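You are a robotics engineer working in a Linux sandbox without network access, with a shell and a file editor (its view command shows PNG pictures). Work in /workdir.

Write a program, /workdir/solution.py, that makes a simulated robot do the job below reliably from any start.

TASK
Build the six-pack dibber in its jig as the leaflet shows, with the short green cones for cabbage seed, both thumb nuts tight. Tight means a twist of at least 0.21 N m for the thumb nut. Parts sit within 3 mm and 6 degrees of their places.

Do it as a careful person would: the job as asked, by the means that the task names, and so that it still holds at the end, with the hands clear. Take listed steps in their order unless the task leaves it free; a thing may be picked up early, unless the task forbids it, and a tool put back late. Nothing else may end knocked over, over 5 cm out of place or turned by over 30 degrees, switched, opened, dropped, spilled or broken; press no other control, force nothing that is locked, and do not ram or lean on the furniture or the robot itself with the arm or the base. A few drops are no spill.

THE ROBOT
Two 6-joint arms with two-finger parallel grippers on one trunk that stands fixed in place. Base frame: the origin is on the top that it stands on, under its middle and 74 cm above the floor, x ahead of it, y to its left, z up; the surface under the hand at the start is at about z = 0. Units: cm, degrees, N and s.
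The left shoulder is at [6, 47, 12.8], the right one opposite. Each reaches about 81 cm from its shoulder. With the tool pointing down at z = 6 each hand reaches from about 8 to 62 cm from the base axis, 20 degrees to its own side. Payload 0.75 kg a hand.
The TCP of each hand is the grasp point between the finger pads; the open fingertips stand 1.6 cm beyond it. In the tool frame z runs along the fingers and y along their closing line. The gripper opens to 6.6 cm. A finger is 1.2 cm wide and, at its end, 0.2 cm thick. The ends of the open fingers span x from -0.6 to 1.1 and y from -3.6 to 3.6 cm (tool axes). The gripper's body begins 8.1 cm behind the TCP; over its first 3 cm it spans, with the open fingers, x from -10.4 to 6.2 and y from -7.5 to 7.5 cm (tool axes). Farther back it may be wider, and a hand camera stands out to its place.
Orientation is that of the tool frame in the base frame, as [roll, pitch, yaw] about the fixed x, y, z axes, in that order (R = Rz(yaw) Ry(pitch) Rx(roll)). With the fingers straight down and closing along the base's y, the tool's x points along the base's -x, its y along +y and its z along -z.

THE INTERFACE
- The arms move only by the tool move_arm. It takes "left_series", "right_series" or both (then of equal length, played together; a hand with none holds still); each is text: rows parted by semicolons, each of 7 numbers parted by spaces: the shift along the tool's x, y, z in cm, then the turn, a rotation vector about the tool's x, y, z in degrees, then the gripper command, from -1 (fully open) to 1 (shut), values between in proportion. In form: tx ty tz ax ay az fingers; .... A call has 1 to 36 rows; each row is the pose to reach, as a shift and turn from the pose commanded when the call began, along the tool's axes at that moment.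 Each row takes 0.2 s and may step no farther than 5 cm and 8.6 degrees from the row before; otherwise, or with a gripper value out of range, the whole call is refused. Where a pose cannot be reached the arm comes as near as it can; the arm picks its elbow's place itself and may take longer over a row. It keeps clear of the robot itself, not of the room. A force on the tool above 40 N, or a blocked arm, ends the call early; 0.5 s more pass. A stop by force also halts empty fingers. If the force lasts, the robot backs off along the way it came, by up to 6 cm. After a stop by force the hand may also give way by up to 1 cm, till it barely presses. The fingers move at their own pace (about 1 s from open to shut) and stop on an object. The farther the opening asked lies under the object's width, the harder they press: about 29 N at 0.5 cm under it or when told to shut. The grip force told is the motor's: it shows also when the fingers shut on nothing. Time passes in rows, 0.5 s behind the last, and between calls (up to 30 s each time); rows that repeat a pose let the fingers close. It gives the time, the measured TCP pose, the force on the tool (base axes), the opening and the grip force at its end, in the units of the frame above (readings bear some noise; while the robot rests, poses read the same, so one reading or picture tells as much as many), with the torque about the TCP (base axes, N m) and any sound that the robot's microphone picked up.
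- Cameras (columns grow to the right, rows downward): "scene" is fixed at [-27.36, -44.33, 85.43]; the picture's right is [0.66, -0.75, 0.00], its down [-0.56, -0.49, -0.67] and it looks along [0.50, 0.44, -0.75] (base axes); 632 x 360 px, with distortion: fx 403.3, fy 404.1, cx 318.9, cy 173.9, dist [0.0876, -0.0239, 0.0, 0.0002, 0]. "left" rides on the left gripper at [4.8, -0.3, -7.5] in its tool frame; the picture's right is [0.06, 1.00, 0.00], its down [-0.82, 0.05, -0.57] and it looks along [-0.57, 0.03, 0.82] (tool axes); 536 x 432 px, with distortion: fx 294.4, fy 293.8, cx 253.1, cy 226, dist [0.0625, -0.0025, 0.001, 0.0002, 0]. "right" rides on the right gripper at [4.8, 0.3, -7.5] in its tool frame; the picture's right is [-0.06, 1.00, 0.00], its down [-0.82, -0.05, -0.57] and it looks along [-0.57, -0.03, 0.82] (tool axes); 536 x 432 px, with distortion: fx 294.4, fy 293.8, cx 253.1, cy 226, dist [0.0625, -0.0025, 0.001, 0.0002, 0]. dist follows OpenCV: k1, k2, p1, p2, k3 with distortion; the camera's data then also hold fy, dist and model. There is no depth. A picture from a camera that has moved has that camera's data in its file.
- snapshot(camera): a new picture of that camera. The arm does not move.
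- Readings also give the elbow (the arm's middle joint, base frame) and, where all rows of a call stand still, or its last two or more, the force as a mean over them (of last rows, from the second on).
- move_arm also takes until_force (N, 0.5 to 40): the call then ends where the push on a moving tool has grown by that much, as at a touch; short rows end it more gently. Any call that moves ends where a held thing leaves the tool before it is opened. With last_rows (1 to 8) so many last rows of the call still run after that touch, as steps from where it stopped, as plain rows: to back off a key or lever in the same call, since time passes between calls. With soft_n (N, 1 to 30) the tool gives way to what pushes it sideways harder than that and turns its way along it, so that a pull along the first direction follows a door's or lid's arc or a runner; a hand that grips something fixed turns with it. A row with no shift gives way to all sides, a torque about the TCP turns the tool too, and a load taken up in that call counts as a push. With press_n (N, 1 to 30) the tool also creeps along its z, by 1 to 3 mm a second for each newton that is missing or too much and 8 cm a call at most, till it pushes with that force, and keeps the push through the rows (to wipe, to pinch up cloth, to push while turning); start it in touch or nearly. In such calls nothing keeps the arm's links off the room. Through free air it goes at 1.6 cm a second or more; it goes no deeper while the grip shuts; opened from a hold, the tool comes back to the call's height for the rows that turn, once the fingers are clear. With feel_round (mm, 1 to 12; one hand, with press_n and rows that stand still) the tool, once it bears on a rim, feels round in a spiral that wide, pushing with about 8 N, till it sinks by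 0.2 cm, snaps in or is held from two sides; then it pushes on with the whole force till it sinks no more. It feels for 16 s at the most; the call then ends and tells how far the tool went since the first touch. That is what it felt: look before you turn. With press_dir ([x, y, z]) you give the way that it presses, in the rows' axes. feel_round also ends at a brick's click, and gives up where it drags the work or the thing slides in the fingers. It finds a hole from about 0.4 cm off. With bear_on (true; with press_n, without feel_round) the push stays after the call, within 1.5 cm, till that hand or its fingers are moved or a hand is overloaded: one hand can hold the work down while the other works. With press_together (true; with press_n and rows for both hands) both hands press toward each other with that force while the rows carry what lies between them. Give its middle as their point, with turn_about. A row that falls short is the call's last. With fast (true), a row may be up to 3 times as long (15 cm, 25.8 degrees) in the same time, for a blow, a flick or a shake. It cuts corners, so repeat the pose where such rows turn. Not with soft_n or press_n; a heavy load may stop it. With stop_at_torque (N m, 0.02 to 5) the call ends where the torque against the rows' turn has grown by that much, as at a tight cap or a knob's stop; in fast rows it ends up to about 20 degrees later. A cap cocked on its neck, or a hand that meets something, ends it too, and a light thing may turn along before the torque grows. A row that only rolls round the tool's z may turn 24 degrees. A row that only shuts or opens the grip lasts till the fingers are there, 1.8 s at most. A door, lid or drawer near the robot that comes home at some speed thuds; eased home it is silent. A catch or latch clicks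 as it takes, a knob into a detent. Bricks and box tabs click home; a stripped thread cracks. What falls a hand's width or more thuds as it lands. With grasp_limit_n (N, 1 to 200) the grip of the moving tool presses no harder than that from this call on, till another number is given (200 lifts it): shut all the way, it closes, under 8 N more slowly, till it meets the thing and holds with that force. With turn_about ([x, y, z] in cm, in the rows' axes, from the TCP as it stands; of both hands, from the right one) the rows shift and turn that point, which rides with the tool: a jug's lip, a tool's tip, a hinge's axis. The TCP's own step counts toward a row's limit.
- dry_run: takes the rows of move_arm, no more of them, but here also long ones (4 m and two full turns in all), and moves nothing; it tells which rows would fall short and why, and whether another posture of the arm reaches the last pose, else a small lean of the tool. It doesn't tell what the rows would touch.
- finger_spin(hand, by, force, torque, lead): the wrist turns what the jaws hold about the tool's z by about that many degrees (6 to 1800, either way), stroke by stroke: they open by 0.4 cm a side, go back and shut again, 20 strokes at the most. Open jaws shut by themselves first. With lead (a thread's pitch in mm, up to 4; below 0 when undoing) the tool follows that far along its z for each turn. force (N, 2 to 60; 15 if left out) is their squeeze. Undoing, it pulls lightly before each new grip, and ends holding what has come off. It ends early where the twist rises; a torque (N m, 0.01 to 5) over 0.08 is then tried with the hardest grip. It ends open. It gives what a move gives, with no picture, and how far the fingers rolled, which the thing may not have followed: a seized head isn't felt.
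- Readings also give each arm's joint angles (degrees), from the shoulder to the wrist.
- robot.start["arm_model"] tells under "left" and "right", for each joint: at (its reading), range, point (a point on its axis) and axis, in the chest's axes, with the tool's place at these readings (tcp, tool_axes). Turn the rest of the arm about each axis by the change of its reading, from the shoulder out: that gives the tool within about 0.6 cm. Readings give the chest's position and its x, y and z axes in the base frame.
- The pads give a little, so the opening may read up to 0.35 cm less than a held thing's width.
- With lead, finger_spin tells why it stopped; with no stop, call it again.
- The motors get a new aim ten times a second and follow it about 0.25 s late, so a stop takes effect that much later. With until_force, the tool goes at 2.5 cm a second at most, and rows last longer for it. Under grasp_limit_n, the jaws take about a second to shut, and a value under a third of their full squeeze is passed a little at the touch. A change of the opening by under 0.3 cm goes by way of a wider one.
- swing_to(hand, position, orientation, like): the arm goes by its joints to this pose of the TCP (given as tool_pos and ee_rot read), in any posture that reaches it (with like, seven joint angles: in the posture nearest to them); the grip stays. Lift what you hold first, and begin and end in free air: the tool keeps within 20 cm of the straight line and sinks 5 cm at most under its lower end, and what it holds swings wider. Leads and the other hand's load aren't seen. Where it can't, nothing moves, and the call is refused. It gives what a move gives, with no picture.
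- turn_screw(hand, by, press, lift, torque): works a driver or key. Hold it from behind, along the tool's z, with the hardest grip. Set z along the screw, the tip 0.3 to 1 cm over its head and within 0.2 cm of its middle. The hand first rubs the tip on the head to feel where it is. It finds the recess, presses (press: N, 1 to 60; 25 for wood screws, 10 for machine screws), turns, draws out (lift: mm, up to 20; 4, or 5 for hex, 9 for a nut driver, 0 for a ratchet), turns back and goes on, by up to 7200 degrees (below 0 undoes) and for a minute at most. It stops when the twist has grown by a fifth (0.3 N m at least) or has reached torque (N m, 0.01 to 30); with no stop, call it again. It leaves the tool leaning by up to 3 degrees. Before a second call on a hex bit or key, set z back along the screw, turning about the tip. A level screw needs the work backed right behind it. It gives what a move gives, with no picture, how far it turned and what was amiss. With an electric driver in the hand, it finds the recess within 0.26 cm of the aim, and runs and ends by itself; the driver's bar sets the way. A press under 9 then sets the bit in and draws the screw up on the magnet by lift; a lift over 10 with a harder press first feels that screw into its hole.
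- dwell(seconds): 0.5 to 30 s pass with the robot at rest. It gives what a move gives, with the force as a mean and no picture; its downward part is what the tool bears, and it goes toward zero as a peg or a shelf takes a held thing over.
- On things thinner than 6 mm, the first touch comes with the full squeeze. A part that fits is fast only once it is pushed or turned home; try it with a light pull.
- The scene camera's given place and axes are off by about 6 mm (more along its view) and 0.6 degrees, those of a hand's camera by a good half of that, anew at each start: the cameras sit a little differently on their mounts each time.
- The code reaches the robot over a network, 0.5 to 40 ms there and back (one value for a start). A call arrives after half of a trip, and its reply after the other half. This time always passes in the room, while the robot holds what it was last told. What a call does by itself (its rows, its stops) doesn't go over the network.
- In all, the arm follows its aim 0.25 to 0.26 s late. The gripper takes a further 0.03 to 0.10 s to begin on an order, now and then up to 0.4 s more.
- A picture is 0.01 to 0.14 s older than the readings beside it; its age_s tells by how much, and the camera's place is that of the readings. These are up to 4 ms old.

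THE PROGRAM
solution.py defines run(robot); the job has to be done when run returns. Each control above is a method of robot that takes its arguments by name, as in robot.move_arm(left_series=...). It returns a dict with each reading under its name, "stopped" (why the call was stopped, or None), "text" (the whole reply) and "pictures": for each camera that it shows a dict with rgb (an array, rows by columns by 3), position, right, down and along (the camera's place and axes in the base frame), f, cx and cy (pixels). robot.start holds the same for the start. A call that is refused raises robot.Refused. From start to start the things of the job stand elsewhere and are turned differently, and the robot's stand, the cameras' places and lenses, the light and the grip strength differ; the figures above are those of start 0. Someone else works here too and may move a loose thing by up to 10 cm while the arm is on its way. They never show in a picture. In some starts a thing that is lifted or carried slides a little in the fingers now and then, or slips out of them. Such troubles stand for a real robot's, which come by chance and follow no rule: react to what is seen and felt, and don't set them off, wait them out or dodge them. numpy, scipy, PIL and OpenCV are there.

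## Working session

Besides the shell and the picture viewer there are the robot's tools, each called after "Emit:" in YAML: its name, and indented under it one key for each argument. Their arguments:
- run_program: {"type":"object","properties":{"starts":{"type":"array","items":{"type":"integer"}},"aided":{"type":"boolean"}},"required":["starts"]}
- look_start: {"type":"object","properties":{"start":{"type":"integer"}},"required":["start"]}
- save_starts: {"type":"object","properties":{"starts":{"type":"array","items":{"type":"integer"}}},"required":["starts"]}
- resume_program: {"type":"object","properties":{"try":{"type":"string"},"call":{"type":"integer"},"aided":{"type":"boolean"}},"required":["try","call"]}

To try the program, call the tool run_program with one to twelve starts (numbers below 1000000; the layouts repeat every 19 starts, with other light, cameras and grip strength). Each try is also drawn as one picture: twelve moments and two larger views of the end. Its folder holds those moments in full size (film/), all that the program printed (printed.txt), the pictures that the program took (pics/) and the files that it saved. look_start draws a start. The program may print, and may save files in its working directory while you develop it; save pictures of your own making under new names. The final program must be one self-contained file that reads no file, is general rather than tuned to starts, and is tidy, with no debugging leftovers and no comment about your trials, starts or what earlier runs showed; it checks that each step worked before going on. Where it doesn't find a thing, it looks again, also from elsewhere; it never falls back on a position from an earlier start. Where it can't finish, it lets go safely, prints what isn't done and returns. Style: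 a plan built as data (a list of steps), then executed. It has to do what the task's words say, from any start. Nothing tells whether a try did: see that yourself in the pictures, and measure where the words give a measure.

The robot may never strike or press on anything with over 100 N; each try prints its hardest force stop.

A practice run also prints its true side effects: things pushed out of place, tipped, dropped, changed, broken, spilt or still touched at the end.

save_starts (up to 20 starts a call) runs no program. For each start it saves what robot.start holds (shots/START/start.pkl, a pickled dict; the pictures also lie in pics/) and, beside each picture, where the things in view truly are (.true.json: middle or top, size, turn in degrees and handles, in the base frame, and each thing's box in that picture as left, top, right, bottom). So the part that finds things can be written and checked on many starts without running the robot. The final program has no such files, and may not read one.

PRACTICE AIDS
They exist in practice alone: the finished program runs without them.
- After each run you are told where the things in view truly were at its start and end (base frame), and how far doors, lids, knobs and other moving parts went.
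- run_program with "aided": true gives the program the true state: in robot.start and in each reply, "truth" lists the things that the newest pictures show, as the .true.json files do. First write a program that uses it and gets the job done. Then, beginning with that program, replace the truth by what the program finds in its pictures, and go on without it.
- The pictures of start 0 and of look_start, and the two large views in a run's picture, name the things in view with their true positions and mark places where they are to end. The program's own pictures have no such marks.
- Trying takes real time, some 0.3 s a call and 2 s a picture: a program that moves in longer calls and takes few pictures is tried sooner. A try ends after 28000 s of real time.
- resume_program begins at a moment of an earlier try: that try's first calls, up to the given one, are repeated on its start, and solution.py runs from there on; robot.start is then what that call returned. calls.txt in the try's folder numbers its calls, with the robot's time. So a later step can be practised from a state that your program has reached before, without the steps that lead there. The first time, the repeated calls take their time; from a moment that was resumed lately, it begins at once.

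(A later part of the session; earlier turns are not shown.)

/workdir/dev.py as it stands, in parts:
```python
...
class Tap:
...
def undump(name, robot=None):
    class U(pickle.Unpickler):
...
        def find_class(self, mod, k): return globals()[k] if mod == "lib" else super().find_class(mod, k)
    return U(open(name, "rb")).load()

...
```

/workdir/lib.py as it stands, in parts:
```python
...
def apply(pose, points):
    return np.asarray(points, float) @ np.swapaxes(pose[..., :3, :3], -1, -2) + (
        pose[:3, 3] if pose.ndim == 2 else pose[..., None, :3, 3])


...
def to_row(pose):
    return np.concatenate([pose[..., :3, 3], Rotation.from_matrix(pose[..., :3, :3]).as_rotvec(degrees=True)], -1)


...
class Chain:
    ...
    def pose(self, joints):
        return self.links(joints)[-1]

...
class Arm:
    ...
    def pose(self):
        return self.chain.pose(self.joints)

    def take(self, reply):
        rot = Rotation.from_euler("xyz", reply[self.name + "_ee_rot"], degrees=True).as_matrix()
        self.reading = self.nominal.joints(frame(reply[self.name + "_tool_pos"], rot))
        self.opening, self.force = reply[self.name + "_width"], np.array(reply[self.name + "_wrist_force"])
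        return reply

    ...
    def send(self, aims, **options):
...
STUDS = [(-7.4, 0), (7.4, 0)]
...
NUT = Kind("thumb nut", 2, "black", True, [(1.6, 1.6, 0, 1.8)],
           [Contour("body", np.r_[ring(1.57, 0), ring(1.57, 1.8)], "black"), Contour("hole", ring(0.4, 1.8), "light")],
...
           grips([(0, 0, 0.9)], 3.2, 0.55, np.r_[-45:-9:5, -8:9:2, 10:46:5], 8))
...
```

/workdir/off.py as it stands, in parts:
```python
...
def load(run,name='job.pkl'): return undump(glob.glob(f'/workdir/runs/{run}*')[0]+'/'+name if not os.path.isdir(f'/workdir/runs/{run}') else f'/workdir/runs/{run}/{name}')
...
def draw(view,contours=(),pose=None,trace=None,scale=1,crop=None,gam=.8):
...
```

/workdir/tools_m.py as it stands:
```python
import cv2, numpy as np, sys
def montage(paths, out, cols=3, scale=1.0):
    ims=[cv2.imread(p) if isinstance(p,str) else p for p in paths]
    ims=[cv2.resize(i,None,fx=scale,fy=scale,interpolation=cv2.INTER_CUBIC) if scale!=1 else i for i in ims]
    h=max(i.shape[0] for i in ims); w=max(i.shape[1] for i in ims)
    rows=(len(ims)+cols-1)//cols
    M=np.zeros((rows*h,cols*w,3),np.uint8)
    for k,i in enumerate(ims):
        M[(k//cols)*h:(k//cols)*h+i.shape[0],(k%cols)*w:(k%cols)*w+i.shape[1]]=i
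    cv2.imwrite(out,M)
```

```bash
cd /workdir && cat src/45_parts.py src/50_routes.py src/55_grasps.py
```

```text
# ---------------------------------------------------------------- the parts

Grip = namedtuple("Grip", "tool width tilt cost seats")
Grip.__doc__ = "The tool's pose in the part's frame, and whether the part can be fitted from there."
Sign = namedtuple("Sign", "z pattern yaws least postures")
Sign.__doc__ = "How a part shows on a chart at a height, the least answer that counts, and its poses about that spot."


def grips(spots, width, overshoot, tilts, seats):
    """Grips with the fingertips so far beyond a spot, tilted about their closing line but reaching no lower."""
    holds = []
    for spot in spots:
        for tilt in tilts:
            rise = max(0, 0.55 * abs(np.sin(np.radians(tilt))) - overshoot * (1 - np.cos(np.radians(tilt))))
            tool = frame(spot + rise * UP, turn(1, tilt) @ POINTING_DOWN) @ frame((-0.3, 0, overshoot - FINGERTIP))
            holds.append(Grip(tool, width, tilt, (tilt / 30) ** 2 + (spot[0] / 3) ** 2, abs(tilt) <= seats))
    return holds


def disc_pattern(hole, radius, border):
    return lambda x, y: 2 * ((np.hypot(x, y) < radius) & (np.hypot(x, y) >= hole)) - (np.hypot(x, y) < radius + border)


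class Kind:
    """A kind of part. Its pieces are (half x, half y, bottom, top); round kinds turn freely about their z."""

    def __init__(self, name, count, shade, is_round, pieces, contours, signs, holds, rests=(frame(),)):
        self.name, self.count, self.shade, self.is_round = name, count, shade, is_round
        self.pieces, self.contours, self.signs, self.grips, self.rests = pieces, contours, signs, holds, rests
        self.height = max(piece[3] for piece in pieces)
        self.turns = frame(rot=turn(2, np.arange(0, 360, 15 if is_round else 180)))
        self.skin = np.concatenate([ring(x, z, count=8) if is_round else corners(x, y, z)
                                    for x, y, *ends in pieces for z in ends])

    def solids(self, pose):
        return [Solid(pose @ frame((0, 0, bottom)), x, y, top - bottom, x * self.is_round)
                for x, y, bottom, top in self.pieces]

    def spheres(self):
        """Rows of x, y, z and radius that about cover the part."""
        x, y = np.max(self.pieces, 0)[:2]
        radius = y if self.is_round else self.height / 2 + 0.2
        spots = [np.linspace(-max(half - radius, 0), max(half - radius, 0), int(np.ceil(half / radius - 1e-6)))
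                 for half in (x, y, self.height / 2)]
        return np.array([(a, b, c + self.height / 2, radius) for a in spots[0] for b in spots[1] for c in spots[2]])

    def middle(self, pose):
        return apply(pose, (0, 0, self.height / 2))

    def fit(self, views, guess, doubt, solids=(), reaches=(7, 4, 2, 2)):
        """Fits the part, turning it about its middle. Returns its pose and the share of its outline that fits."""
        middle = frame((0, 0, self.height / 2))
        contours = [contour._replace(points=contour.points - middle[:3, 3]) for contour in self.contours]
        doubt = np.multiply(doubt, (1, 1, 1, 1, 1, not self.is_round))
        pose, share, _ = fit(views, contours, guess @ middle, doubt, solids, reaches)
        return pose @ inverse(middle), share

    def locate(self, views, guess, shift, solids):
        """Fits a part that is at rest; one that stands on the bench comes out upright."""
        if lean(guess) > 0:
            guess, share = self.fit(views, guess, (shift, shift, shift, 6, 6, 4), solids)
            if lean(guess) > 14 or abs(self.middle(guess)[2] - self.height / 2) > 0.6:
                return levelled(guess) if self.is_round else guess, share
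            guess = on_bench(*apply(guess, (0, 0, 0.8 * self.height))[:2], heading(guess[:3, 0]))
        return self.fit(views, guess, (shift, shift, 0.04, 0, 0, 3), solids)


def levelled(pose):
    """The same pose of a round thing, turned about its axis till its y is level."""
    return frame(pose[:3, 3], turn(2, heading(pose[:3, 2])) @ turn(1, lean(pose)))


def bar(name, shade, half_width, height, overshoot):
    contours = [Contour("body", corners(9, half_width, 0, height), shade)] + [
        Contour("hole", ring(0.5, height, stud), "light") for stud in STUDS]
    sign = Sign(height, box_pattern(9, half_width, 1), np.arange(0, 180, 4), 0.3, frame([(0, 0, -height)]))
    spots = [(x, 0, height / 2) for x in (0, -2, 2, -4, 4)]
    return Kind(name, 1, shade, False, [(9, half_width, 0, height)], contours, [sign],
                grips(spots, 2 * half_width, overshoot, np.arange(-45, 46, 5), 35), [on_bench(0, 0, yaw) for yaw in (0, 90)])


FALLEN_CONE = np.array([frame(rot=turn(2, yaw) @ turn(1, tilt)) @ frame((0, 0, -z)) for z in (3.5, 2.7)
                        for tilt in (0, 20, 38, 51, 64, 76, 90, 110, 180) for yaw in range(0, 360, 15)])
CONE = Kind("short cone", 6, "green", True, [(1.05, 1.05, 3, 4), (0.7, 0.7, 1.5, 3), (0.3, 0.3, 0.4, 1.5)],
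            [Contour("body", np.r_[ring(1.05, 3), ring(1.05, 4)], "green"),
             Contour("body", np.r_[ring(0.7, 3), ring(0.7, 1.7), ring(0.08, 0)], "green")],
            [Sign(z, disc_pattern(0, 1.0, 0), [0], 0.55, FALLEN_CONE) for z in (3.5, 2.3, 1.1, 6.6)],
            grips([(0, 0, 3.5)], 2.1, 0.6, np.arange(-75, 76, 5), 75)
            + grips([(0, 0, 2.2)], 1.4, 0.4, (-120, -105, -90, -75, 75, 90, 105, 120), 0),
            [on_bench(0, 0, yaw) @ frame((-2.5, 0, 0.22), turn(1, 76)) for yaw in range(0, 360, 45)])
KEEPER = bar("keeper plate", "blue", 2.8, 1.2, 0.35)
HANDLE = bar("handle", "brown", 1.2, 2.0, 0.6)
SPACER = Kind("spacer", 2, "grey", True, [(1, 1, 0, 4)],
              [Contour("face", ring(1, 4), "light"), Contour("hole", ring(0.48, 4), "light")],
              [Sign(4, disc_pattern(0.45, 1, 0.5), [0], 0.3, frame([(0, 0, -4)]))],
              grips([(0, 0, 3)], 2.0, 0.9, np.arange(-60, 61, 5), 50))
NUT = Kind("thumb nut", 2, "black", True, [(1.6, 1.6, 0, 1.8)],
           [Contour("body", np.r_[ring(1.57, 0), ring(1.57, 1.8)], "black"), Contour("hole", ring(0.4, 1.8), "light")],
           [Sign(1.3, disc_pattern(0, 1.5, 1.2), [0], 0.3, frame([(0, 0, -1.3)]))],
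           grips([(0, 0, 0.9)], 3.2, 0.55, np.r_[-45:-9:5, -8:9:2, 10:46:5], 8))
KINDS = [CONE, KEEPER, SPACER, HANDLE, NUT]


class Part:
    def __init__(self, kind, pose):
        self.kind, self.pose, self.seat = kind, pose, None

    @property
    def middle(self):
        return self.kind.middle(self.pose)

    def solids(self):
        return self.kind.solids(self.pose)

    def distance(self, point):
        return min(solid.distance(point) for solid in self.solids())


def fill(views, kind, poses, solids):
    """How much of the part's shade the views show where it would be at each pose."""
    points = apply(poses, (kind.skin - (0, 0, kind.height / 2)) * 0.85 + (0, 0, kind.height / 2))
    total = weights = 0
    for view in views:
        camera = view.camera
        shown = view.shows(points.reshape(-1, 3), camera, solids).reshape(points.shape[:2])
        total = total + shown * view.shade(kind.shade, view.colours(view.pixels(points, camera)))
        weights = weights + shown
    return (total / np.maximum(weights, 1)).mean(-1) - np.maximum(-points[..., 2].min(-1), 0)


def likeliest(views, kind, guesses, solids):
    """The few poses near the guesses that fill the part's shade best, by ever finer random search."""
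    rng, middle = np.random.default_rng(0), frame((0, 0, kind.height / 2))
    for spread in (1.0, 0.7, 0.35):
        nudges = from_row(spread * rng.normal(0, (0.5, 0.5, 0.5, 10, 10, 0), (700, 6)))
        tries = guesses[np.arange(len(nudges)) % len(guesses)] @ middle @ nudges @ inverse(middle)
        guesses = tries[np.argsort(-fill(views, kind, tries, solids))[:int(20 * spread)]]
    return guesses[:3]


def seek(views, kind, chart, solids, known):
    """The parts of a kind that the views show on a chart, other than the known parts; the surest first."""
    peaks, found = [], []
    for sign in kind.signs:
        image = chart.merge(views, kind.shade, sign.z, solids)[0]
        score, yaw = chart.match(image, sign.pattern, 3 if kind.is_round else 11, sign.yaws)
        peaks += [(*peak, sign) for peak in chart.peaks(score, yaw, sign.least, 1.8, kind.count + 3)]
    for score, x, y, yaw, sign in sorted(peaks, key=lambda peak: -peak[0]):
        spot, sure = np.array([x, y, sign.z]), known + [part for _, share, part in found if share > 0.7]
        about = [solid for solid in solids if solid.distance(spot) < 25]
        if any(part.distance(spot) < 1 for part in sure) or any(solid.distance(spot) < 0 for solid in about):
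            continue
        near = sorted((view for view in views if view.shows(spot[None], view.camera, about)[0]),
                      key=lambda view: length(view.camera[:3, 3] - spot))[:8]
        if len(near) < 2:
            continue
        guesses = frame(spot, turn(2, yaw)) @ sign.postures
        fits = [kind.locate(near, guesses[0], 0.5, about)]
        if fits[0][1] < 0.7 and len(guesses) > 1:
            fits += [kind.locate(near, guess, 0.4, about) for guess in likeliest(near, kind, guesses, about)]
        pose, share = max(fits, key=lambda result: result[1])
        DEBUG and print(kind.name, round(score, 2), spot, len(near), round(share, 2), kind.middle(pose), lean(pose).round())
        if share > 0.45 and all(solid.distance(apply(pose, kind.skin)).min() > -0.6 for solid in about):
            found.append((share + score / 2 + 0.03 * len(near), share, Part(kind, pose)))
    parts = []
    for _, _, part in sorted(found, key=lambda entry: -entry[0]):
        if all(other.distance(part.middle) > 0.6 for other in known + parts):
            parts.append(part)
    return parts


# ---------------------------------------------------------------- routes and viewpoints

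TRAVEL_ROOM = 3.0


def room(chain, joints, spheres, solids):
    """The distance of each sphere of an arm from the bench and the solids."""
    centres, radii = chain.spheres(joints, spheres)
    return np.min([centres[..., 2]] + [solid.distance(centres) for solid in solids], 0) - radii


def raised(joints, degrees):
    """The arm swung up at the shoulder, the hand kept about as it points."""
    return np.clip(joints + np.array([0, -1, 0, 0, 1, 0]) * degrees, np.minimum(JOINT_LOW, joints),
                   np.maximum(JOINT_HIGH, joints))


def climb(chain, joints, rise):
    """Waypoints straight up while the arm reaches, then up by the shoulder at about a degree for each cm."""
    steps = np.arange(1.0, rise + 0.5)
    upright = chain.joints(shifted(chain.pose(joints), steps[:, None] * UP))
    count = int(np.cumprod(within_limits(upright) & (abs(upright - joints).max(-1) < 60)).sum())
    waypoints = list(upright[:count][::-3][::-1])
    return waypoints + ([raised(([joints] + waypoints)[-1], rise - count)] if count < len(steps) else [])


def route(chain, start, goal, spheres, solids):
    """Joint waypoints that keep their distance, which may only be less close to both ends."""
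    rng, rises = np.random.default_rng(0), (0, 4, 8, 13, 19, 26)
    ups, downs = [climb(chain, start, rise) for rise in rises], [climb(chain, goal, rise)[::-1] for rise in rises]
    options = [ups[a] + downs[b] + [goal] for a, b in sorted(np.ndindex(len(rises), len(rises)), key=sum)]
    for a, b in rng.integers(0, 4, (60, 2)):
        detour = np.clip((start + goal) / 2 + rng.normal((0, -25, 20, 0, 0, 0), 20), JOINT_LOW, JOINT_HIGH)
        options.append(ups[a] + [detour] + downs[b] + [goal])
    best, best_spare = None, -np.inf
    for option in options:
        knots = [start] + option
        path = np.vstack([np.linspace(a, b, int(abs(b - a).max() / 2) + 2) for a, b in zip(knots, knots[1:])])
        free = room(chain, path, spheres, solids).min(-1)
        gone = np.r_[0, np.cumsum(length(np.diff(chain.pose(path)[:, :3, 3], axis=0)))]
        spare = (free - np.minimum(TRAVEL_ROOM, np.minimum(free[0] + np.maximum(gone - 5, 0) / 3,
                                                           free[-1] + np.maximum(gone[-1] - gone - 5, 0) / 3))).min()
        if spare > -0.15:
            return option
        if spare > best_spare and free.min() > min(1.0, free[0], free[-1]) - 0.3:
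            best, best_spare = option, spare
    if best is None:
        raise Setback("there is no clear way for the arm")
    return best


def viewpoints(arm, target, distances, count, spheres, solids, hiding, seed=0):
    """Joint angles, as unlike each other as can be, from which the hand camera sees the target points."""
    rng, tries = np.random.default_rng(seed), 2500
    towards = turn(2, rng.uniform(0, 360, tries)) @ turn(1, 180 - 42 * np.sqrt(rng.random(tries)))
    cameras = frame(target.mean(0) - rng.uniform(*distances, (tries, 1)) * towards[:, :, 2],
                    towards @ turn(2, rng.uniform(0, 360, tries)) @ turn(0, -18))
    joints = arm.chain.joints(cameras @ inverse(arm.mount))
    usable = within_limits(joints) & within_limits(joints + 6) & within_limits(joints - 6) & (abs(joints[:, 3]) < 65)
    joints, eyes = joints[usable], cameras[usable, :3, 3]
    usable = room(arm.chain, joints, spheres, solids).min(-1) > TRAVEL_ROOM + 1
    for solid in hiding:
        usable &= np.array([solid.hides(eye, target).mean() < 0.3 for eye in eyes], bool)
    joints, chosen = joints[usable], []
    weights = np.array([1, 1, 1, 1, 1, 0.4])
    while len(chosen) < min(count, len(joints)):
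        chosen.append(joints[np.min([length((joints - other) * weights) for other in chosen or [joints.mean(0)]], 0).argmax()])
    return sorted(chosen, key=lambda angles: angles[5] * np.sign(-arm.joints[5]))


# ---------------------------------------------------------------- choosing how to carry a part

LOOK_BACK, LIFT, PLAY, RELAY_COST = 7.0, 3.0, 1.0, 3.0
Goal = namedtuple("Goal", "pose hover drop seat")
Goal.__doc__ = "Where a part is to be, how high above it the way down begins and how high the part is let go."
Carry = namedtuple("Carry", "cost part arm grip take goal")
Carry.__doc__ = "The next move of a part: take is its present pose, turned about its axis to suit the grip."


def strain(arm, tools, spheres, solids):
    """The cost of taking the tool through poses (first axis): infinite if out of reach or in collision."""
    joints = arm.chain.joints(tools)
    usable = (within_limits(joints) & (joints[..., 2] - arm.offsets[2] > 25)).all(0) & (np.ptp(joints, axis=0) < 45).all(-1)
    cost = np.full(usable.shape, np.inf)
    if usable.any():
        joints, spot = joints[:, usable], tools[0][usable][0, :3, 3]
        solids = [solid for solid in solids if solid.distance(spot) < 16 + 4 * solid.half[2]]
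        need = np.r_[0.07 + 0.045 * (FINGERTIP - spheres[:, 2]), [2.0] * 8]
        spare = (room(arm.chain, joints, spheres, solids) / need).min((0, 2))
        excess = np.stack([(48 - joints[..., 2]) / 12, (joints[..., 2] - 150) / 12, (abs(joints[..., 3]) - 50) / 30,
                           (joints[..., 4] - 110) / 12, (35 - joints[..., 4]) / 12, (abs(joints[..., 5]) - 60) / 130])
        crowding = 2 * np.maximum(3.5 / np.maximum(spare, 1) - 1, 0)
        cost[usable] = np.where(spare > 1, crowding + (np.maximum(excess, 0).max(1) ** 2).sum(0), np.inf)
    return cost


def grip_costs(arms, kind, pose, rises, backs, solids):
    """For each arm, turn of the part and grip: the cost of being there, so much higher and so much farther back."""
    tools = (pose @ kind.turns)[:, None] @ np.array([grip.tool for grip in kind.grips])
    tools = np.array([shifted(tools, rise * UP) for rise in rises] + [tools @ frame(-back * UP) for back in backs])
    widths, costs = np.array([grip.width for grip in kind.grips]), np.zeros((len(arms), *tools.shape[1:3]))
    for cost, arm in zip(costs, arms):
        for width in set(widths):
            cost[:, widths == width] = strain(arm, tools[:, :, widths == width], hand_spheres(width + PLAY), solids)
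    return costs


def way_down(goal):
    return np.linspace(goal.drop, goal.hover, int((goal.hover - goal.drop) / 2.5) + 2)


def plan_carry(arms, parts, goals, solids, rests):
    """Shares out the goals among the parts and returns the best move to make now, if need be to one of the rests.

    solids(part) lists all that is in the way of that part; rests() lists free places on the bench.
    """
    kind = parts[0].kind
    own = np.array([grip.cost for grip in kind.grips])
    unfit = np.array([0 if grip.seats else np.inf for grip in kind.grips])

    def taking(pose, part):
        return grip_costs(arms, kind, pose, (0, LIFT), (LOOK_BACK / 3, LOOK_BACK), solids(part)) + own

    def putting(goal):
        costs = grip_costs(arms, kind, goal.pose, way_down(goal), (), solids(parts[0] if len(parts) == 1 else None))
        return costs.min(1) + (0 if goal.seat is None else unfit)

    def table(takes, puts):
        return np.array([[(take.min(1) + put).min() for put in puts] for take in takes])

    takes, puts = [taking(part.pose, part) for part in parts], [putting(goal) for goal in goals]
    totals, stops = table(takes, puts)[:, None], list(goals)
    if totals[:, 0][linear_sum_assignment(np.minimum(totals[:, 0], 99))].max() > 2 * RELAY_COST:
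        stops += rests()
        puts += [putting(rest) for rest in stops[len(goals):]]
        onward = table([taking(rest.pose, parts[0]) for rest in stops[len(goals):]], puts) + RELAY_COST
        if onward.size:
            direct, between = onward[:, :len(goals)], onward[:, len(goals):]
            remaining = np.minimum(direct, (between[:, :, None] + direct).min(1))
            totals = np.concatenate([totals, table(takes, puts[len(goals):])[:, :, None] + remaining], 1)
    p, g = min(zip(*linear_sum_assignment(np.minimum(totals.min(1), 99))), key=lambda pair: totals[pair[0], :, pair[1]].min())
    via = totals[p, :, g].argmin()
    stop = len(goals) + via - 1 if via else g
    costs = takes[p] + puts[stop][:, None]
    a, t, h = np.unravel_index(costs.argmin(), costs.shape)
    if not np.isfinite(totals[p, via, g]):
        raise Setback(f"no hand can bring a {kind.name} to its place")
    return Carry(totals[p, via, g], parts[p], arms[a], kind.grips[h], parts[p].pose @ kind.turns[t], stops[stop])


def free_rests(kind, solids):
    """Places on the bench with room about them, where both hands can best reach."""
    spots = np.array([(x, y, 1) for x in range(8, 53, 2) for y in range(-30, 31, 2)], float)
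    span = np.hypot(spots[:, 0] - 6, abs(spots[:, 1]) + 47)
    rests = []
    for rest in kind.rests:
        points = spots[:, None] + apply(rest, kind.spheres()[:, :3])
        free = np.min([solid.distance(points).min(1) for solid in solids], 0) - kind.spheres()[0, 3]
        merit = np.where(free > 1.5, np.minimum(free, 7) - 0.6 * np.maximum(span - 51, 0), -np.inf)
        for _ in range(2 if len(kind.rests) > 2 else 4):
            if np.isfinite(merit.max()):
                spot = spots[merit.argmax()]
                rests.append(Goal(shifted(rest, spot - UP), LIFT, 0.1, None))
                merit[length(spots - spot) < 12] = -np.inf
    return rests
```

```bash
cd /workdir && cat src/70_job.py src/80_fit.py dev.py x2.py r.py build.sh off.py
```

```text
# ---------------------------------------------------------------- the job

PARKED = np.array([0.0, -22, 92, 0, 110, 0])
SURVEY = np.array([[7, 4, 82, -16, 106, -56], [85, -38, 118, -29, 111, -73], [29, 11, 52, -14, 102, -140],
                   [91, -21, 95, -20, 72, -149], [104, -14, 83, 5, 112, 76], [39, -11, 90, 24, 69, 142],
                   [34, 14, 50, 38, 98, 121], [22, 18, 46, 36, 107, 111]], float)


class Bench:
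    """What is known of the bench, and the ways to learn more and to move the arms over it."""

    def __init__(self, robot):
        self.arms = [Arm(robot, "left"), Arm(robot, "right")]
        self.jig = self.leaflet = self.block = None
        self.views, self.plate_traces, self.parts = [], [], []

    def hiding(self):
        """The known things that are not parts."""
        solids = list(ROBOT_SOLIDS)
        solids += jig_solids(self.jig) if self.jig is not None else []
        solids += leaflet_solids(self.leaflet) if self.leaflet is not None else []
        return solids + ([Solid(self.block, 9.5, 5, BLOCK_TOP)] if self.block is not None else [])

    def obstacles(self, but=None):
        solids = self.hiding() + (UNSEEN_SOLIDS[1:] if self.leaflet is None else [])
        solids += [Solid(self.block, 8.2, 3.6, BLOCK_TOP + 1)] if self.block is not None else UNSEEN_SOLIDS[:1]
        return solids + [solid for part in self.parts if part is not but for solid in part.solids()]

    def travel(self, arm, goal, opening=None, part=None, held=None):
        """Takes an arm to joint angles, with the other arm out of the way; held is the part's pose in the hand."""
        for other in self.arms:
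            if other is not arm and abs(other.joints - PARKED).max() > 12:
                self.drive(other, PARKED)
        self.drive(arm, goal, opening, part, held)

    def drive(self, arm, goal, opening=None, part=None, held=None):
        spheres = hand_spheres(arm.opening)
        if opening is not None:
            spheres, arm.asked_opening = np.r_[spheres, hand_spheres(opening)], opening
        if part is not None:
            load = part.kind.spheres()
            spheres = np.r_[spheres, np.c_[apply(held, load[:, :3]), load[:, 3]]]
        arm.reset_aim()
        stopped = arm.follow(route(arm.chain, arm.joints, goal, spheres, self.obstacles(part)))
        if stopped:
            raise Setback(stopped)

    def survey(self):
        for arm in self.arms:
            arm.reset_aim()
            arm.line(shifted(arm.pose, (-5, 0, 7)), TRAVEL_STEP)
        for arm in self.arms:
            views = []
            for joints in SURVEY:
                self.travel(arm, joints)
                views.append(arm.look())
            arm.bench_colour = np.median(np.concatenate([view.rgb[view.clear > 0][::20] for view in views]), 0)
            self.views += views

    def find_fixtures(self):
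        for view in self.views:
            found = find_plate(view, self.jig)
            if found:
                self.jig = on_bench(*found[0][:2, 3], heading(found[0][:3, 0]))
                self.plate_traces.append(found[1])
        self.jig, miss = calibrate(self.arms, self.plate_traces, self.jig)
        print("far", len(self.plate_traces), round(miss, 2), end=" ")
        self.leaflet = find_leaflet(self.views, self.hiding())
        self.block = find_block(self.views, self.hiding(), self.jig)

    def calibrate_closely(self):
        for arm in self.arms[::-1]:
            for joints in viewpoints(arm, apply(self.jig, corners(4, 2, PLATE_TOP)), (18, 30), 7,
                                     hand_spheres(FINGER_OPEN), self.obstacles(), []):
                self.travel(arm, joints)
                self.views.append(arm.look())
                _, share, (trace,) = fit(self.views[-1:], PLATE_CONTOURS, self.jig, np.repeat((0.7, 2), 3),
                                         stud_solids(self.jig), (12, 7, 4, 2, 2))
                if share > 0.6 and trace.sought > 150:
                    self.plate_traces.append(trace)
                    self.jig, miss = calibrate(self.arms, self.plate_traces, self.jig)
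        print("near", len(self.plate_traces), round(miss, 2))
        self.leaflet = self.block = None
        self.leaflet = find_leaflet(self.views, self.hiding())
        self.block = find_block(self.views, self.hiding(), self.jig)

    def find_parts(self):
        chart = Chart((-15, -58), (72, 58))
        for kind in KINDS:
            self.parts += seek(self.views, kind, chart, self.hiding(), self.parts)[:kind.count]


# ---------------------------------------------------------------- handling the parts

class Hand:
    """An arm at work on one part."""

    def __init__(self, bench, carry):
        self.bench, self.arm, self.part, self.grip = bench, carry.arm, carry.part, carry.grip
        self.kind, self.held = carry.part.kind, inverse(carry.grip.tool)
        self.opening = min(carry.grip.width + PLAY, FINGER_OPEN)
        self.part.pose = carry.take

    def pick(self):
        arm, part = self.arm, self.part
        self.bench.travel(arm, arm.chain.joints(part.pose @ self.grip.tool @ frame(-LOOK_BACK * UP)), self.opening)
        view = arm.look()
        doubt = (0.4, 0.4, 0.06, 0, 0, 2) if lean(part.pose) < 0.1 else (0.2, 0.2, 0.2, 3, 3, 2)
        pose, share = self.kind.fit([view], part.pose, doubt, self.bench.obstacles(part), (12, 7, 4, 2))
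        LOG("before", view, self.kind, pose, share, to_row(inverse(part.pose) @ pose))
        if share < 0.45:
            raise Setback(f"the {self.kind.name} is not where it was")
        part.pose = pose
        grasp = pose @ self.grip.tool
        for goal, tolerance in ((grasp @ frame(-2.3 * UP), 0.2), (grasp, 0.08)):
            if arm.line(goal):
                raise Setback("the hand met something")
            arm.settle(goal, tolerance)
        arm.set_fingers(0)
        self.held = inverse(arm.pose) @ pose
        print("  gripped", arm.opening, to_row(self.held @ self.grip.tool))
        if abs(arm.opening - self.grip.width) > 0.45:
            raise Setback(f"the {self.kind.name} is not in the grip")
        arm.line(shifted(arm.pose, LIFT * UP))
        self.measure()

    def measure(self):
        """Sees how the part sits in the fingers."""
        view = self.arm.look()
        tool = view.camera @ inverse(self.arm.mount)
        pose, share = self.kind.fit([view], tool @ self.held, (0.25, 0.12, 0.25, 1, 4, 1), jig_solids(self.bench.jig), (14, 8, 4, 2, 2))
        LOG("held", view, self.kind, pose, share, to_row(inverse(tool @ self.held) @ pose))
        if share < 0.4:
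            raise Setback(f"the {self.kind.name} is not in the grip")
        self.held = inverse(tool) @ pose

    def tool_for(self, pose, rise):
        return shifted(pose, rise * UP) @ inverse(self.held)

    def put(self, goal):
        arm, poses = self.arm, goal.pose @ self.kind.turns
        tools = np.array([self.tool_for(poses, rise) for rise in way_down(goal)])
        costs = strain(arm, tools, hand_spheres(self.opening), self.bench.obstacles(self.part))
        if not np.isfinite(costs.min()):
            raise Setback(f"the {self.kind.name} sits badly in the fingers")
        pose = poses[costs.argmin()]
        above = arm.chain.joints(self.tool_for(pose, goal.hover))
        self.bench.travel(arm, raised(above, 3), part=self.part, held=self.held)
        arm.follow([above], APPROACH_STEP)
        self.measure()
        foot = self.held[:3, 3]
        arm.settle(self.tool_for(pose, goal.hover), 0.05, foot)
        for rise in (max(goal.hover - 1.8, goal.drop), goal.drop):
            tool = self.tool_for(pose, rise)
            stopped = arm.line(tool, FITTING_STEP, touching=True)
            print("  down", round(rise, 1), apply(arm.pose, foot) - apply(tool, foot), arm.force)
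            if self.kind is NUT:
                return pose
            self.measure()
        self.release(goal)
        self.part.pose, self.part.seat = pose, goal.seat

    def release(self, goal):
        arm = self.arm
        arm.set_fingers(self.opening)
        arm.line(shifted(arm.pose, max(goal.hover - goal.drop, 2) * UP))
        arm.follow([raised(arm.joints, 3)], APPROACH_STEP)
        view = arm.look()
        pose, share = self.kind.fit([view], goal.pose, (0.15, 0.15, 0.3, 2, 2, 1), jig_solids(self.bench.jig))
        LOG("placed", view, self.kind, pose, share, to_row(inverse(goal.pose) @ pose))


def seats(jig, kind):
    if kind is CONE:
        return [Goal(jig @ frame((*hole, PLATE_TOP - 3)), 3.8, 0.5, i) for i, hole in enumerate(HOLES)]
    z = {KEEPER: 6.7, SPACER: 7.9, HANDLE: 11.9, NUT: 14.8}[kind]
    return [Goal(jig @ frame((*spot, z)), STUD_TOP + 0.6 - z, 0.3 * (kind is not NUT), i)
            for i, spot in enumerate(STUDS if kind.is_round else [(0, 0)])]


def next_carry(bench, kind):
    loose = [part for part in bench.parts if part.kind is kind and part.seat is None]
    taken = [part.seat for part in bench.parts if part.kind is kind]
    goals = [goal for goal in seats(bench.jig, kind) if goal.seat not in taken]
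    return loose and plan_carry(bench.arms, loose, goals, bench.obstacles, lambda: free_rests(kind, bench.obstacles()))


# ================= development harness (not part of the final program)
import pickle, time, traceback
DEBUG = False
np.set_printoptions(precision=2, suppress=True, linewidth=170)


class Tap:
    def __init__(self, robot):
        self.robot, self.start, self.Refused, self.n, self.log, self.truth = robot, robot.start, robot.Refused, 0, [], robot.start.get("truth")

    def __getattr__(self, name):
        def call(**k):
            o = getattr(self.robot, name)(**k)
            self.n += 1
            self.truth = o.get("truth") or self.truth
            self.log.append((name, k, {a: b for a, b in o.items() if a != "pictures"}))
            if o.get("stopped") or "sound" in str(o.get("text", "")).lower():
                print("  [%d] %s: %s" % (self.n, name, o.get("stopped")), [l for l in str(o["text"]).split("\n") if "sound" in l.lower()])
            return o
        return call


class P(pickle.Pickler):
    def persistent_id(self, o):
        if isinstance(o, Tap): return "robot"
        if LIGHT and isinstance(o, View): return "view"
        if isinstance(o, Kind): return "kind%d" % KINDS.index(o)
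        for i, s in enumerate(UNSEEN_SOLIDS):
            if o is s: return "unseen%d" % i

LIGHT = False
def dump(obj, name, light=False):
    global LIGHT; LIGHT = light
    import io, sys, types
    m = sys.modules.setdefault("lib", types.ModuleType("lib"))
    for k, v in globals().items():
        if isinstance(v, type) and v.__module__ in (__name__, "lib", "builtins", "__main__") and k not in ("P", "Tap"):
            try: v.__module__ = "lib"; setattr(m, k, v)
            except Exception: pass
    with open(name, "wb") as f: P(f).dump(obj)

def undump(name, robot=None):
    class U(pickle.Unpickler):
        def persistent_load(self, p): return None if p == "view" else robot if p == "robot" else (KINDS if p[0] == "k" else UNSEEN_SOLIDS)[int(p[-1])]
        def find_class(self, mod, k): return globals()[k] if mod == "lib" else super().find_class(mod, k)
    return U(open(name, "rb")).load()

SHOTS = []
def LOG(tag, view, kind, pose, share, delta=None):
    SHOTS.append((tag, view, KINDS.index(kind), pose, share)); print(" ", tag, round(share, 2), "" if delta is None else delta)
def run(robot):
    tap = Tap(robot)
    try:
        if RESUME:
            b = undump("/workdir/runs/%s/b%d.pkl" % RESUME, tap); tap.n = RESUME[1]
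            if "left_tool_pos" in robot.start:
                for a in b.arms: a.take(robot.start); a.guess_aim()
        else:
            b = Bench(tap); b.survey(); b.find_fixtures(); b.calibrate_closely(); b.find_parts()
        for kind in KINDS:
            while True:
                c = next_carry(b, kind)
                if not c: break
                dump(b, "b%d.pkl" % tap.n, True)
                print("[%d]" % tap.n, kind.name, c.part.middle, c.arm.name, c.grip.tilt, round(c.cost, 1), c.goal.seat)
                h = Hand(b, c); h.pick(); h.put(c.goal)
                if kind is NUT:
                    dump((b, h), "nut.pkl", True); print("nut at call", tap.n); raise Setback("end")
    except Exception: traceback.print_exc(limit=-1)
    print(tap.n, time.process_time()); dump((b, SHOTS), "job.pkl"); pickle.dump(tap.log, open("log.pkl", "wb"))
RESUME=("009_start0",201)
#!/bin/bash
# build.sh [dev file]: concatenates src/*.py (+ dev file) into solution.py; lib.py is the same without the dev file
cd /workdir; cat src/*.py > lib.py; cat lib.py $@ > solution.py
# offline helpers: from off import *
import sys, json, glob, os
src=''.join(open(f).read() for f in sorted(glob.glob('/workdir/src/*.py')))+open('/workdir/dev.py').read()
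exec(compile(src,'lib.py','exec'))
from tools_m import montage
def load(run,name='job.pkl'): return undump(glob.glob(f'/workdir/runs/{run}*')[0]+'/'+name if not os.path.isdir(f'/workdir/runs/{run}') else f'/workdir/runs/{run}/{name}')
def logof(run): return pickle.load(open(f'/workdir/runs/{run}/log.pkl','rb'))
def truth(k):
    T={}
    for f in glob.glob(f'/workdir/shots/{k%19}/pics/*.true.json'):
        d=json.load(open(f)); d=d if isinstance(d,list) else d.get('things',d)
        for t in d: T[(t['name'],tuple(t['centre']))]=t
    return list(T.values())
def colour_chart(views,chart,z,solids=()):
    pts=np.dstack([chart.grid,np.full(chart.grid.shape[:2],z)]); tot=0; W=0
    for v in views:
        cam=v.camera; sh=v.shows(pts.reshape(-1,3),cam,solids).reshape(pts.shape[:2]); d=length(pts-cam[:3,3]); w=sh*((cam[2,3]-z)/d)**3*np.minimum(35/d,1.3)**2
        tot=tot+w[...,None]*v.colours(v.pixels(pts,cam))/v.arm.bench_colour*[140,130,115]; W=W+w
    return (tot/np.maximum(W,.02)[...,None]).clip(0,255).astype(np.uint8)[::-1,::-1,::-1].copy()
def grey(a): return cv2.cvtColor((np.clip(a,0,1)*255).astype(np.uint8)[::-1,::-1].copy(),cv2.COLOR_GRAY2BGR)
def draw(view,contours=(),pose=None,trace=None,scale=1,crop=None,gam=.8):
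    im=cv2.resize((255*(view.rgb[...,::-1]/255.)**gam).astype(np.uint8),None,fx=scale,fy=scale,interpolation=cv2.INTER_CUBIC); cam=view.camera; U=[]
    for c,loc,_ in (view.outlines(contours,inverse(pose)@cam) if contours else []):
        if len(loc):
            u=(view.pixels(apply(pose,loc),cam)+.5)*scale-.5; U.append(u)
            for p in u: cv2.circle(im,tuple((p*16).round().astype(int)),8,(0,0,255),-1,cv2.LINE_AA,4)
    if crop:
        c=(np.concatenate(U).mean(0) if U else np.array(im.shape[1::-1])/2).astype(int); im=cv2.copyMakeBorder(im,crop,crop,crop,crop,0); c=c.clip(0,np.array(im.shape[1::-1])-2*crop)
        im=im[c[1]:c[1]+2*crop,c[0]:c[0]+2*crop]
    return im

def old(run):
    j=load(run)
    for a in j.arms:
        if not hasattr(a,'nominal'): a.chain=a.nominal=Chain(a.side)
    j.jig,m=calibrate(j.arms,j.plate_traces,j.jig); j.block=None; j.block=find_block(j.views,j.hiding(),j.jig)
    return j
```

```bash
cd /workdir && cat > x3.py <<'EOF'
def run(robot):
    tap = Tap(robot)
    try:
        b, h = undump("/workdir/runs/010_start0/nut.pkl", tap); tap.n = 339
        arm = h.arm
        arm.take(robot.start); 
        print(robot.start["text"][:100])
        print("tool", to_row(arm.pose), "nut", to_row(arm.pose @ h.held), "stud", apply(b.jig, [(*s, 14.8) for s in STUDS]))
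        def show(tag, r):
            print(tag, r.get("stopped"), "|", r["text"][:420].split("left_tool_pos")[0], [l for l in r["text"].split("\n") if "sound" in l.lower()])
            print("   tool", arm.pose[:3, 3], "nut", (arm.pose @ h.held)[:3, 3], "F", r["left_wrist_force"], r["left_wrist_torque"], r["left_width"], r["left_joint angles"][-1])
            print("   ", [(t["name"], t["centre"], t.get("tilt"), t.get("yaw")) for t in (r.get("truth") or []) if "nut" in t["name"]])
        def snap():
            r = tap.snapshot(camera="left"); print("   ", [(t["name"], t["centre"], t.get("tilt"), t.get("yaw")) for t in (r.get("truth") or []) if "nut" in t["name"] or "plate" in t["name"]])
        r = arm.send(np.array([arm.aim] * 8), press_n=6, feel_round=4); show("feel", r); snap()
        for i in range(3):
            r = arm.take(tap.finger_spin(hand="left", by=720, force=15, torque=0.3, lead=1.25)); show("spin", r); snap()
        print(r["text"])
    except Exception: traceback.print_exc(limit=-1)
EOF
./build.sh dev.py x3.py; ls runs; ls start0/pics; tail -5 runs/010_start0/calls.txt | cut -c1-200
```

```text
002_start0
003_start0
003_start10
003_start13
004_start13
005_start13
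005_start19
005_start8
006_start19
007_start3
007_start8
008_start0
009_start0
010_start0
000_left.json
000_left.png
000_right.json
000_right.png
000_scene.json
000_scene.png
335 553.5 s move_arm
336 553.5 s snapshot
337 554.6 s move_arm
338 555.8 s move_arm
339 557.1 s move_arm
```

Emit:
resume_program:
  try: "010_start0"
  call: 339
  aided: true

```text
start 0: the program ran to its end; ended at 649 s after 8 calls; force stops 0; side effects: sd plate is still touched; picture: runs/011_start0/film.png
truly, at the start (base frame, cm): short cone middle [36.1, 30.1, 2.0], turned -71.0 degrees; short cone middle [40.2, 24.2, 2.0], turned -161.0 degrees; short cone middle [33.1, 21.9, 2.0], turned 97.0 degrees; short cone middle [17.5, 12.7, 2.0], turned 64.0 degrees; short cone middle [12.2, 14.4, 2.0], turned -66.0 degrees; short cone middle [29.9, -19.8, 2.0], turned 128.0 degrees; keeper plate middle [9.5, -20.3, 0.6], turned -106.0 degrees; dibber handle middle [21.2, -30.5, 1.0], turned -89.0 degrees; spacer middle [42.8, -13.6, 2.0], turned -144.0 degrees; spacer middle [39.2, -8.7, 2.0], turned -163.0 degrees; thumb nut middle [20.9, 5.8, 0.9], turned -173.0 degrees; thumb nut middle [13.1, -34.9, 0.9], turned 139.0 degrees; dibber plate middle [30.0, -5.0, 9.7], turned -90.0 degrees; long cone middle [23.8, 27.3, 4.1], turned -84.0 degrees; cone block middle [26.5, 25.3, 3.1], turned -84.0 degrees; long cone middle [28.1, 32.4, 4.1], turned -84.0 degrees
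truly, at the end (base frame, cm): short cone middle [27.8, -0.9, 4.7], turned -64.0 degrees; short cone middle [27.9, -5.0, 4.7], turned -21.0 degrees; keeper plate middle [30.0, -5.0, 7.3], turned -90.0 degrees; dibber handle middle [30.0, -5.0, 12.9], turned -90.0 degrees; spacer middle [29.9, 2.4, 9.9], turned -96.0 degrees; spacer middle [30.0, -12.4, 9.9], turned -67.0 degrees; thumb nut middle [40.7, -9.3, 0.9], turned 141.0 degrees; thumb nut middle [13.1, -34.9, 0.9], turned 139.0 degrees; dibber plate middle [30.0, -4.9, 9.7], turned -90.0 degrees; cone block middle [26.5, 25.3, 3.1], turned -84.0 degrees; long cone middle [23.8, 27.3, 4.1], turned -84.0 degrees; leaflet middle [56.7, -6.5, 13.3], turned -92.0 degrees; long cone middle [28.1, 32.4, 4.1], turned -84.0 degrees
7, 15.8], 12, -134.0), ('thumb nut', [13.1, -34.9, 0.9], 0, 139.0)]
    [('keeper plate', [29.9, -5.2, 7.3], 0, -90.0), ('thumb nut', [30.1, 2.7, 15.8], 12, -134.0), ('thumb nut', [13.1, -34.9, 0.9], 0, 139.0), ('dibber plate', [29.9, -5.1, 9.7], 0, -90.0)]
  [342] finger_spin: the grip shut on nothing []
spin the grip shut on nothing | t: 583.4
 []
   tool [30.49  2.35 15.8 ] nut [30.7   2.54 13.53] F [-2.2, 2.2, 0.1] [-0.1, 0.12, -0.01] 0.75 -175.0
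    [('thumb nut', [40.7, -9.3, 0.9], 180, 141.0), ('thumb nut', [13.1, -34.9, 0.9], 0, 139.0)]
    [('keeper plate', [30.1, -5.0, 7.3], 0, -91.0), ('thumb nut', [40.7, -9.3, 0.9], 180, 141.0), ('thumb nut', [13.1, -34.9, 0.9], 0, 139.0), ('dibber plate', [30.1, -4.9, 9.7], 0, -90.0)]
  [344] finger_spin: the arm has no room for the strokes []
spin the arm has no room for the strokes | t: 613.7
 []
   tool [30.49  2.32 16.11] nut [30.72  2.5  13.85] F [2.6, -6.1, 4.0] [0.1, 0.31, 0.06] 0.7 -175.1
    [('thumb nut', [40.7, -9.3, 0.9], 180, 141.0), ('thumb nut', [13.1, -34.9, 0.9], 0, 139.0)]
    [('keeper plate', [30.1, -5.0, 7.3], 0, -90.0), ('thumb nut', [40.7, -9.3, 0.9], 180, 141.0), ('thumb nut', [13.1, -34.9, 0.9], 0, 139.0), ('dibber plate', [30.0, -4.9, 9.7], 0, -90.0)]
  [346] finger_spin: the arm has no room for the strokes []
spin the arm has no room for the strokes | t: 648.6
 []
   tool [30.33  2.31 15.75] nut [30.59  2.51 13.49] F [4.1, -6.2, 2.8] [0.2, 0.2, 0.05] 0.75 -175.1
    [('thumb nut', [40.7, -9.3, 0.9], 180, 141.0), ('thumb nut', [13.1, -34.9, 0.9], 0, 139.0)]
    [('keeper plate', [30.0, -5.0, 7.3], 0, -90.0), ('thumb nut', [40.7, -9.3, 0.9], 180, 141.0), ('thumb nut', [13.1, -34.9, 0.9], 0, 139.0), ('dibber plate', [30.0, -4.9, 9.7], 0, -90.0)]
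t: 648.6
left_tool_pos: [29.9, 2.65, 15.81]
left_ee_rot: [-172.3, 0.0, -59.7]
left_wrist_force: [4.1, -6.2, 2.8]
left_wrist_torque: [0.2, 0.2, 0.05]
left_width: 0.75
left_gripper_force: 22.4
left_joint angles: [64.7, 30.9, 0.0, 58.9, -7.7, 90.8, -175.1]
left_elbow: [14.8, 28.51, 35.51]
right_tool_pos: [27.53, -46.28, 33.17]
right_ee_rot: [175.5, -1.1, -179.2]
right_wrist_force: [0.3, -0.7, -0.8]
right_wrist_torque: [0.01, -0.03, 0.0]
right_width: 3.41
right_gripper_force: 0.1
right_joint angles: [-2.2, -22.9, 0.0, 92.8, 4.8, 111.5, -1.3]
right_elbow: [-0.19, -46.79, 42.8]
chest position: [-0.0, 0.01, 12.81]
chest axes: [[1.0, 0.0, 0.0], [0.0, 1.0, 0.0], [0.0, 0.0, 1.0]]
fingers rolled: 3.0
strokes: 3
stopped: the arm has no room for the strokes
```

```bash
cd /workdir && head -30 runs/011_start0/printed.txt | cut -c1-400; ls runs/011_start0/pics runs/011_start0/film
```

```text
t: 557.1
left_tool_pos: [29.82, 2.58, 17.02]
left_ee_rot: [179.5, -7.7, 62.9]
left_wrist_force: [8.9
tool [  30.26    2.23   16.94 -152.67  -88.51  -10.88] nut [  30.41    2.42   14.67    0.05    0.36 -119.86] stud [[ 30.5  -12.42  14.8 ]
 [ 30.42   2.38  14.8 ]]
  [340] move_arm: stopped in row 8 (left hand): it sank and bears again, or is held from two sides; the commanded pose is now the measured one []
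feel stopped in row 8 (left hand): it sank and bears again, or is held from two sides; the commanded pose is now the measured one | t: 563.0
 []
   tool [30.55  2.41 15.83] nut [30.75  2.52 13.56] F [4.4, -11.9, 7.2] [0.29, 0.06, 0.05] 2.81 -53.2
    [('thumb nut', [30.1, 2.7, 15.8], 12, -134.0), ('thumb nut', [13.1, -34.9, 0.9], 0, 139.0)]
    [('keeper plate', [29.9, -5.2, 7.3], 0, -90.0), ('thumb nut', [30.1, 2.7, 15.8], 12, -134.0), ('thumb nut', [13.1, -34.9, 0.9], 0, 139.0), ('dibber plate', [29.9, -5.1, 9.7], 0, -90.0)]
  [342] finger_spin: the grip shut on nothing []
spin the grip shut on nothing | t: 583.4
 []
   tool [30.49  2.35 15.8 ] nut [30.7   2.54 13.53] F [-2.2, 2.2, 0.1] [-0.1, 0.12, -0.01] 0.75 -175.0
    [('thumb nut', [40.7, -9.3, 0.9], 180, 141.0), ('thumb nut', [13.1, -34.9, 0.9], 0, 139.0)]
    [('keeper plate', [30.1, -5.0, 7.3], 0, -91.0), ('thumb nut', [40.7, -9.3, 0.9], 180, 141.0), ('thumb nut', [13.1, -34.9, 0.9], 0, 139.0), ('dibber plate', [30.1, -4.9, 9.7], 0, -90.0)]
  [344] finger_spin: the arm has no room for the strokes []
spin the arm has no room for the strokes | t: 613.7
 []
   tool [30.49  2.32 16.11] nut [30.72  2.5  13.85] F [2.6, -6.1, 4.0] [0.1, 0.31, 0.06] 0.7 -175.1
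    [('thumb nut', [40.7, -9.3, 0.9], 180, 141.0), ('thumb nut', [13.1, -34.9, 0.9], 0, 139.0)]
    [('keeper plate', [30.1, -5.0, 7.3], 0, -90.0), ('thumb nut', [40.7, -9.3, 0.9], 180, 141.0), ('thumb nut', [13.1, -34.9, 0.9], 0, 139.0), ('dibber plate', [30.0, -4.9, 9.7], 0, -90.0)]
  [346] finger_spin: the arm has no room for the strokes []
spin the arm has no room for the strokes | t: 648.6
 []
   tool [30.33  2.31 15.75] nut [30.59  2.51 13.49] F [4.1, -6.2, 2.8] [0.2, 0.2, 0.05] 0.75 -175.1
    [('thumb nut', [40.7, -9.3, 0.9], 180, 141.0), ('thumb nut', [13.1, -34.9, 0.9], 0, 139.0)]
    [('keeper plate', [30.0, -5.0, 7.3], 0, -90.0), ('thumb nut', [40.7, -9.3, 0.9], 180, 141.0), ('thumb nut', [13.1, -34.9, 0.9], 0, 139.0), ('dibber plate', [30.0, -4.9, 9.7], 0, -90.0)]
runs/011_start0/film:
00_351s.png
01_374s.png
02_398s.png
03_423s.png
04_446s.png
05_471s.png
06_496s.png
07_522s.png
08_552s.png
09_583s.png
10_649s.png
11_649s.png

runs/011_start0/pics:
383_left.json
383_left.png
386_left.json
386_left.png
388_left.json
388_left.png
391_left.json
391_left.png
```

View /workdir/runs/011_start0/film.png

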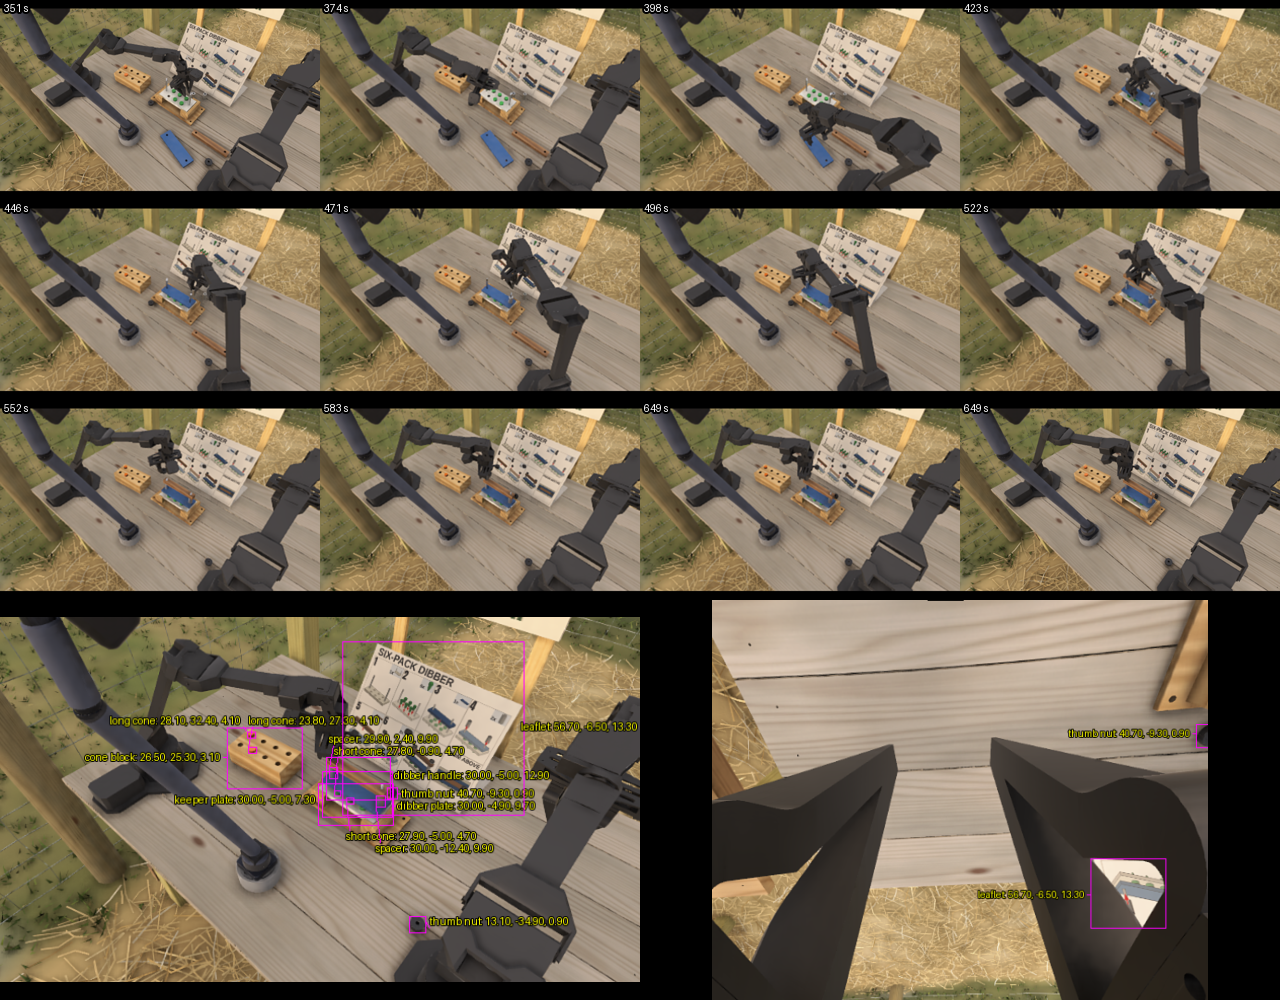

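```bash
cd /workdir && cat > t20.py <<'EOF'
from off import *
b,S=load('010_start0')
ims=[]
for tag,v,k,pose,share in S:
    if k==4:
        print(tag,share,to_row(pose),v.arm.name)
        ims.append(draw(v,NUT.contours,pose,scale=2)[100:800,150:950])
im=cv2.imread('runs/011_start0/pics/383_left.png'); ims.append(cv2.resize((255*(im/255.)**.8).astype(np.uint8),None,fx=2,fy=2,interpolation=cv2.INTER_CUBIC)[100:800,150:950])
cv2.imwrite('v.png',np.vstack([np.hstack(ims[:2]),np.hstack(ims[2:4])]))
EOF
python t20.py; tail -22 runs/010_start0/printed.txt | cut -c1-200; cat runs/010_start0/calls.txt | sed -n '326,340p'
```

```text
before 0.5402298850574713 [  21.35    5.73   -0.03   -0.     -0.   -165.  ] left
held 0.5978260869565217 [  21.1     5.74    2.54   -3.06    1.22 -164.91] left
held 0.5978260869565217 [  30.38    2.24   15.46    0.34    0.19 -119.6 ] left
  before 0.82 [-0.09 -0.05 -0.02  0.    0.    0.09]
  gripped 2.29 [-0.08 -0.04 -0.07  0.2   0.12  0.02]
  held 0.99 [ 0.43 -0.01 -0.25  0.06 -0.19  0.  ]
  held 0.96 [-0.05  0.02  0.09 -0.    0.51 -0.11]
  down 1.7 [-0.02  0.01  0.01] [0.6 1.1 2.6]
  held 0.91 [ 0.01  0.   -0.    0.05  0.05  0.01]
  down 0.3 [-0.07  0.04  0.11] [1.8 2.6 2.9]
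  held 0.83 [-0.04 -0.    0.    0.01  0.2  -0.01]
  placed 0.91 [-0.17 -0.03 -0.07 -0.35  0.26 -0.12]
[325] thumb nut [21.32  5.74  0.89] left 6 0.1 1
  before 0.54 [-0.03  0.02 -0.02  0.    0.    0.  ]
  gripped 3.04 [-0.04  0.05 -0.06  0.05 -0.03  0.04]
  held 0.6 [ 0.17 -0.05 -0.32 -0.82 -1.93 -0.  ]
  held 0.6 [ 0.01 -0.   -0.04 -0.13  0.45  0.  ]
  down 0.0 [ 0.    0.04 -0.13] [  8.5 -18.    3.3]
nut at call 339
Traceback (most recent call last):
  File "solution.py", line 1217, in run
    dump((b, h), "nut.pkl", True); print("nut at call", tap.n); raise Setback("end")
                                                                ^^^^^^^^^^^^^^^^^^^^
lib.Setback: end
339 7.242578904
326 535.8 s move_arm
327 542.2 s move_arm
328 542.2 s snapshot
329 544.1 s move_arm
330 545.7 s move_arm
331 546.8 s move_arm
332 548.5 s move_arm
333 548.5 s snapshot
334 552.0 s move_arm
335 553.5 s move_arm
336 553.5 s snapshot
337 554.6 s move_arm
338 555.8 s move_arm
339 557.1 s move_arm
```

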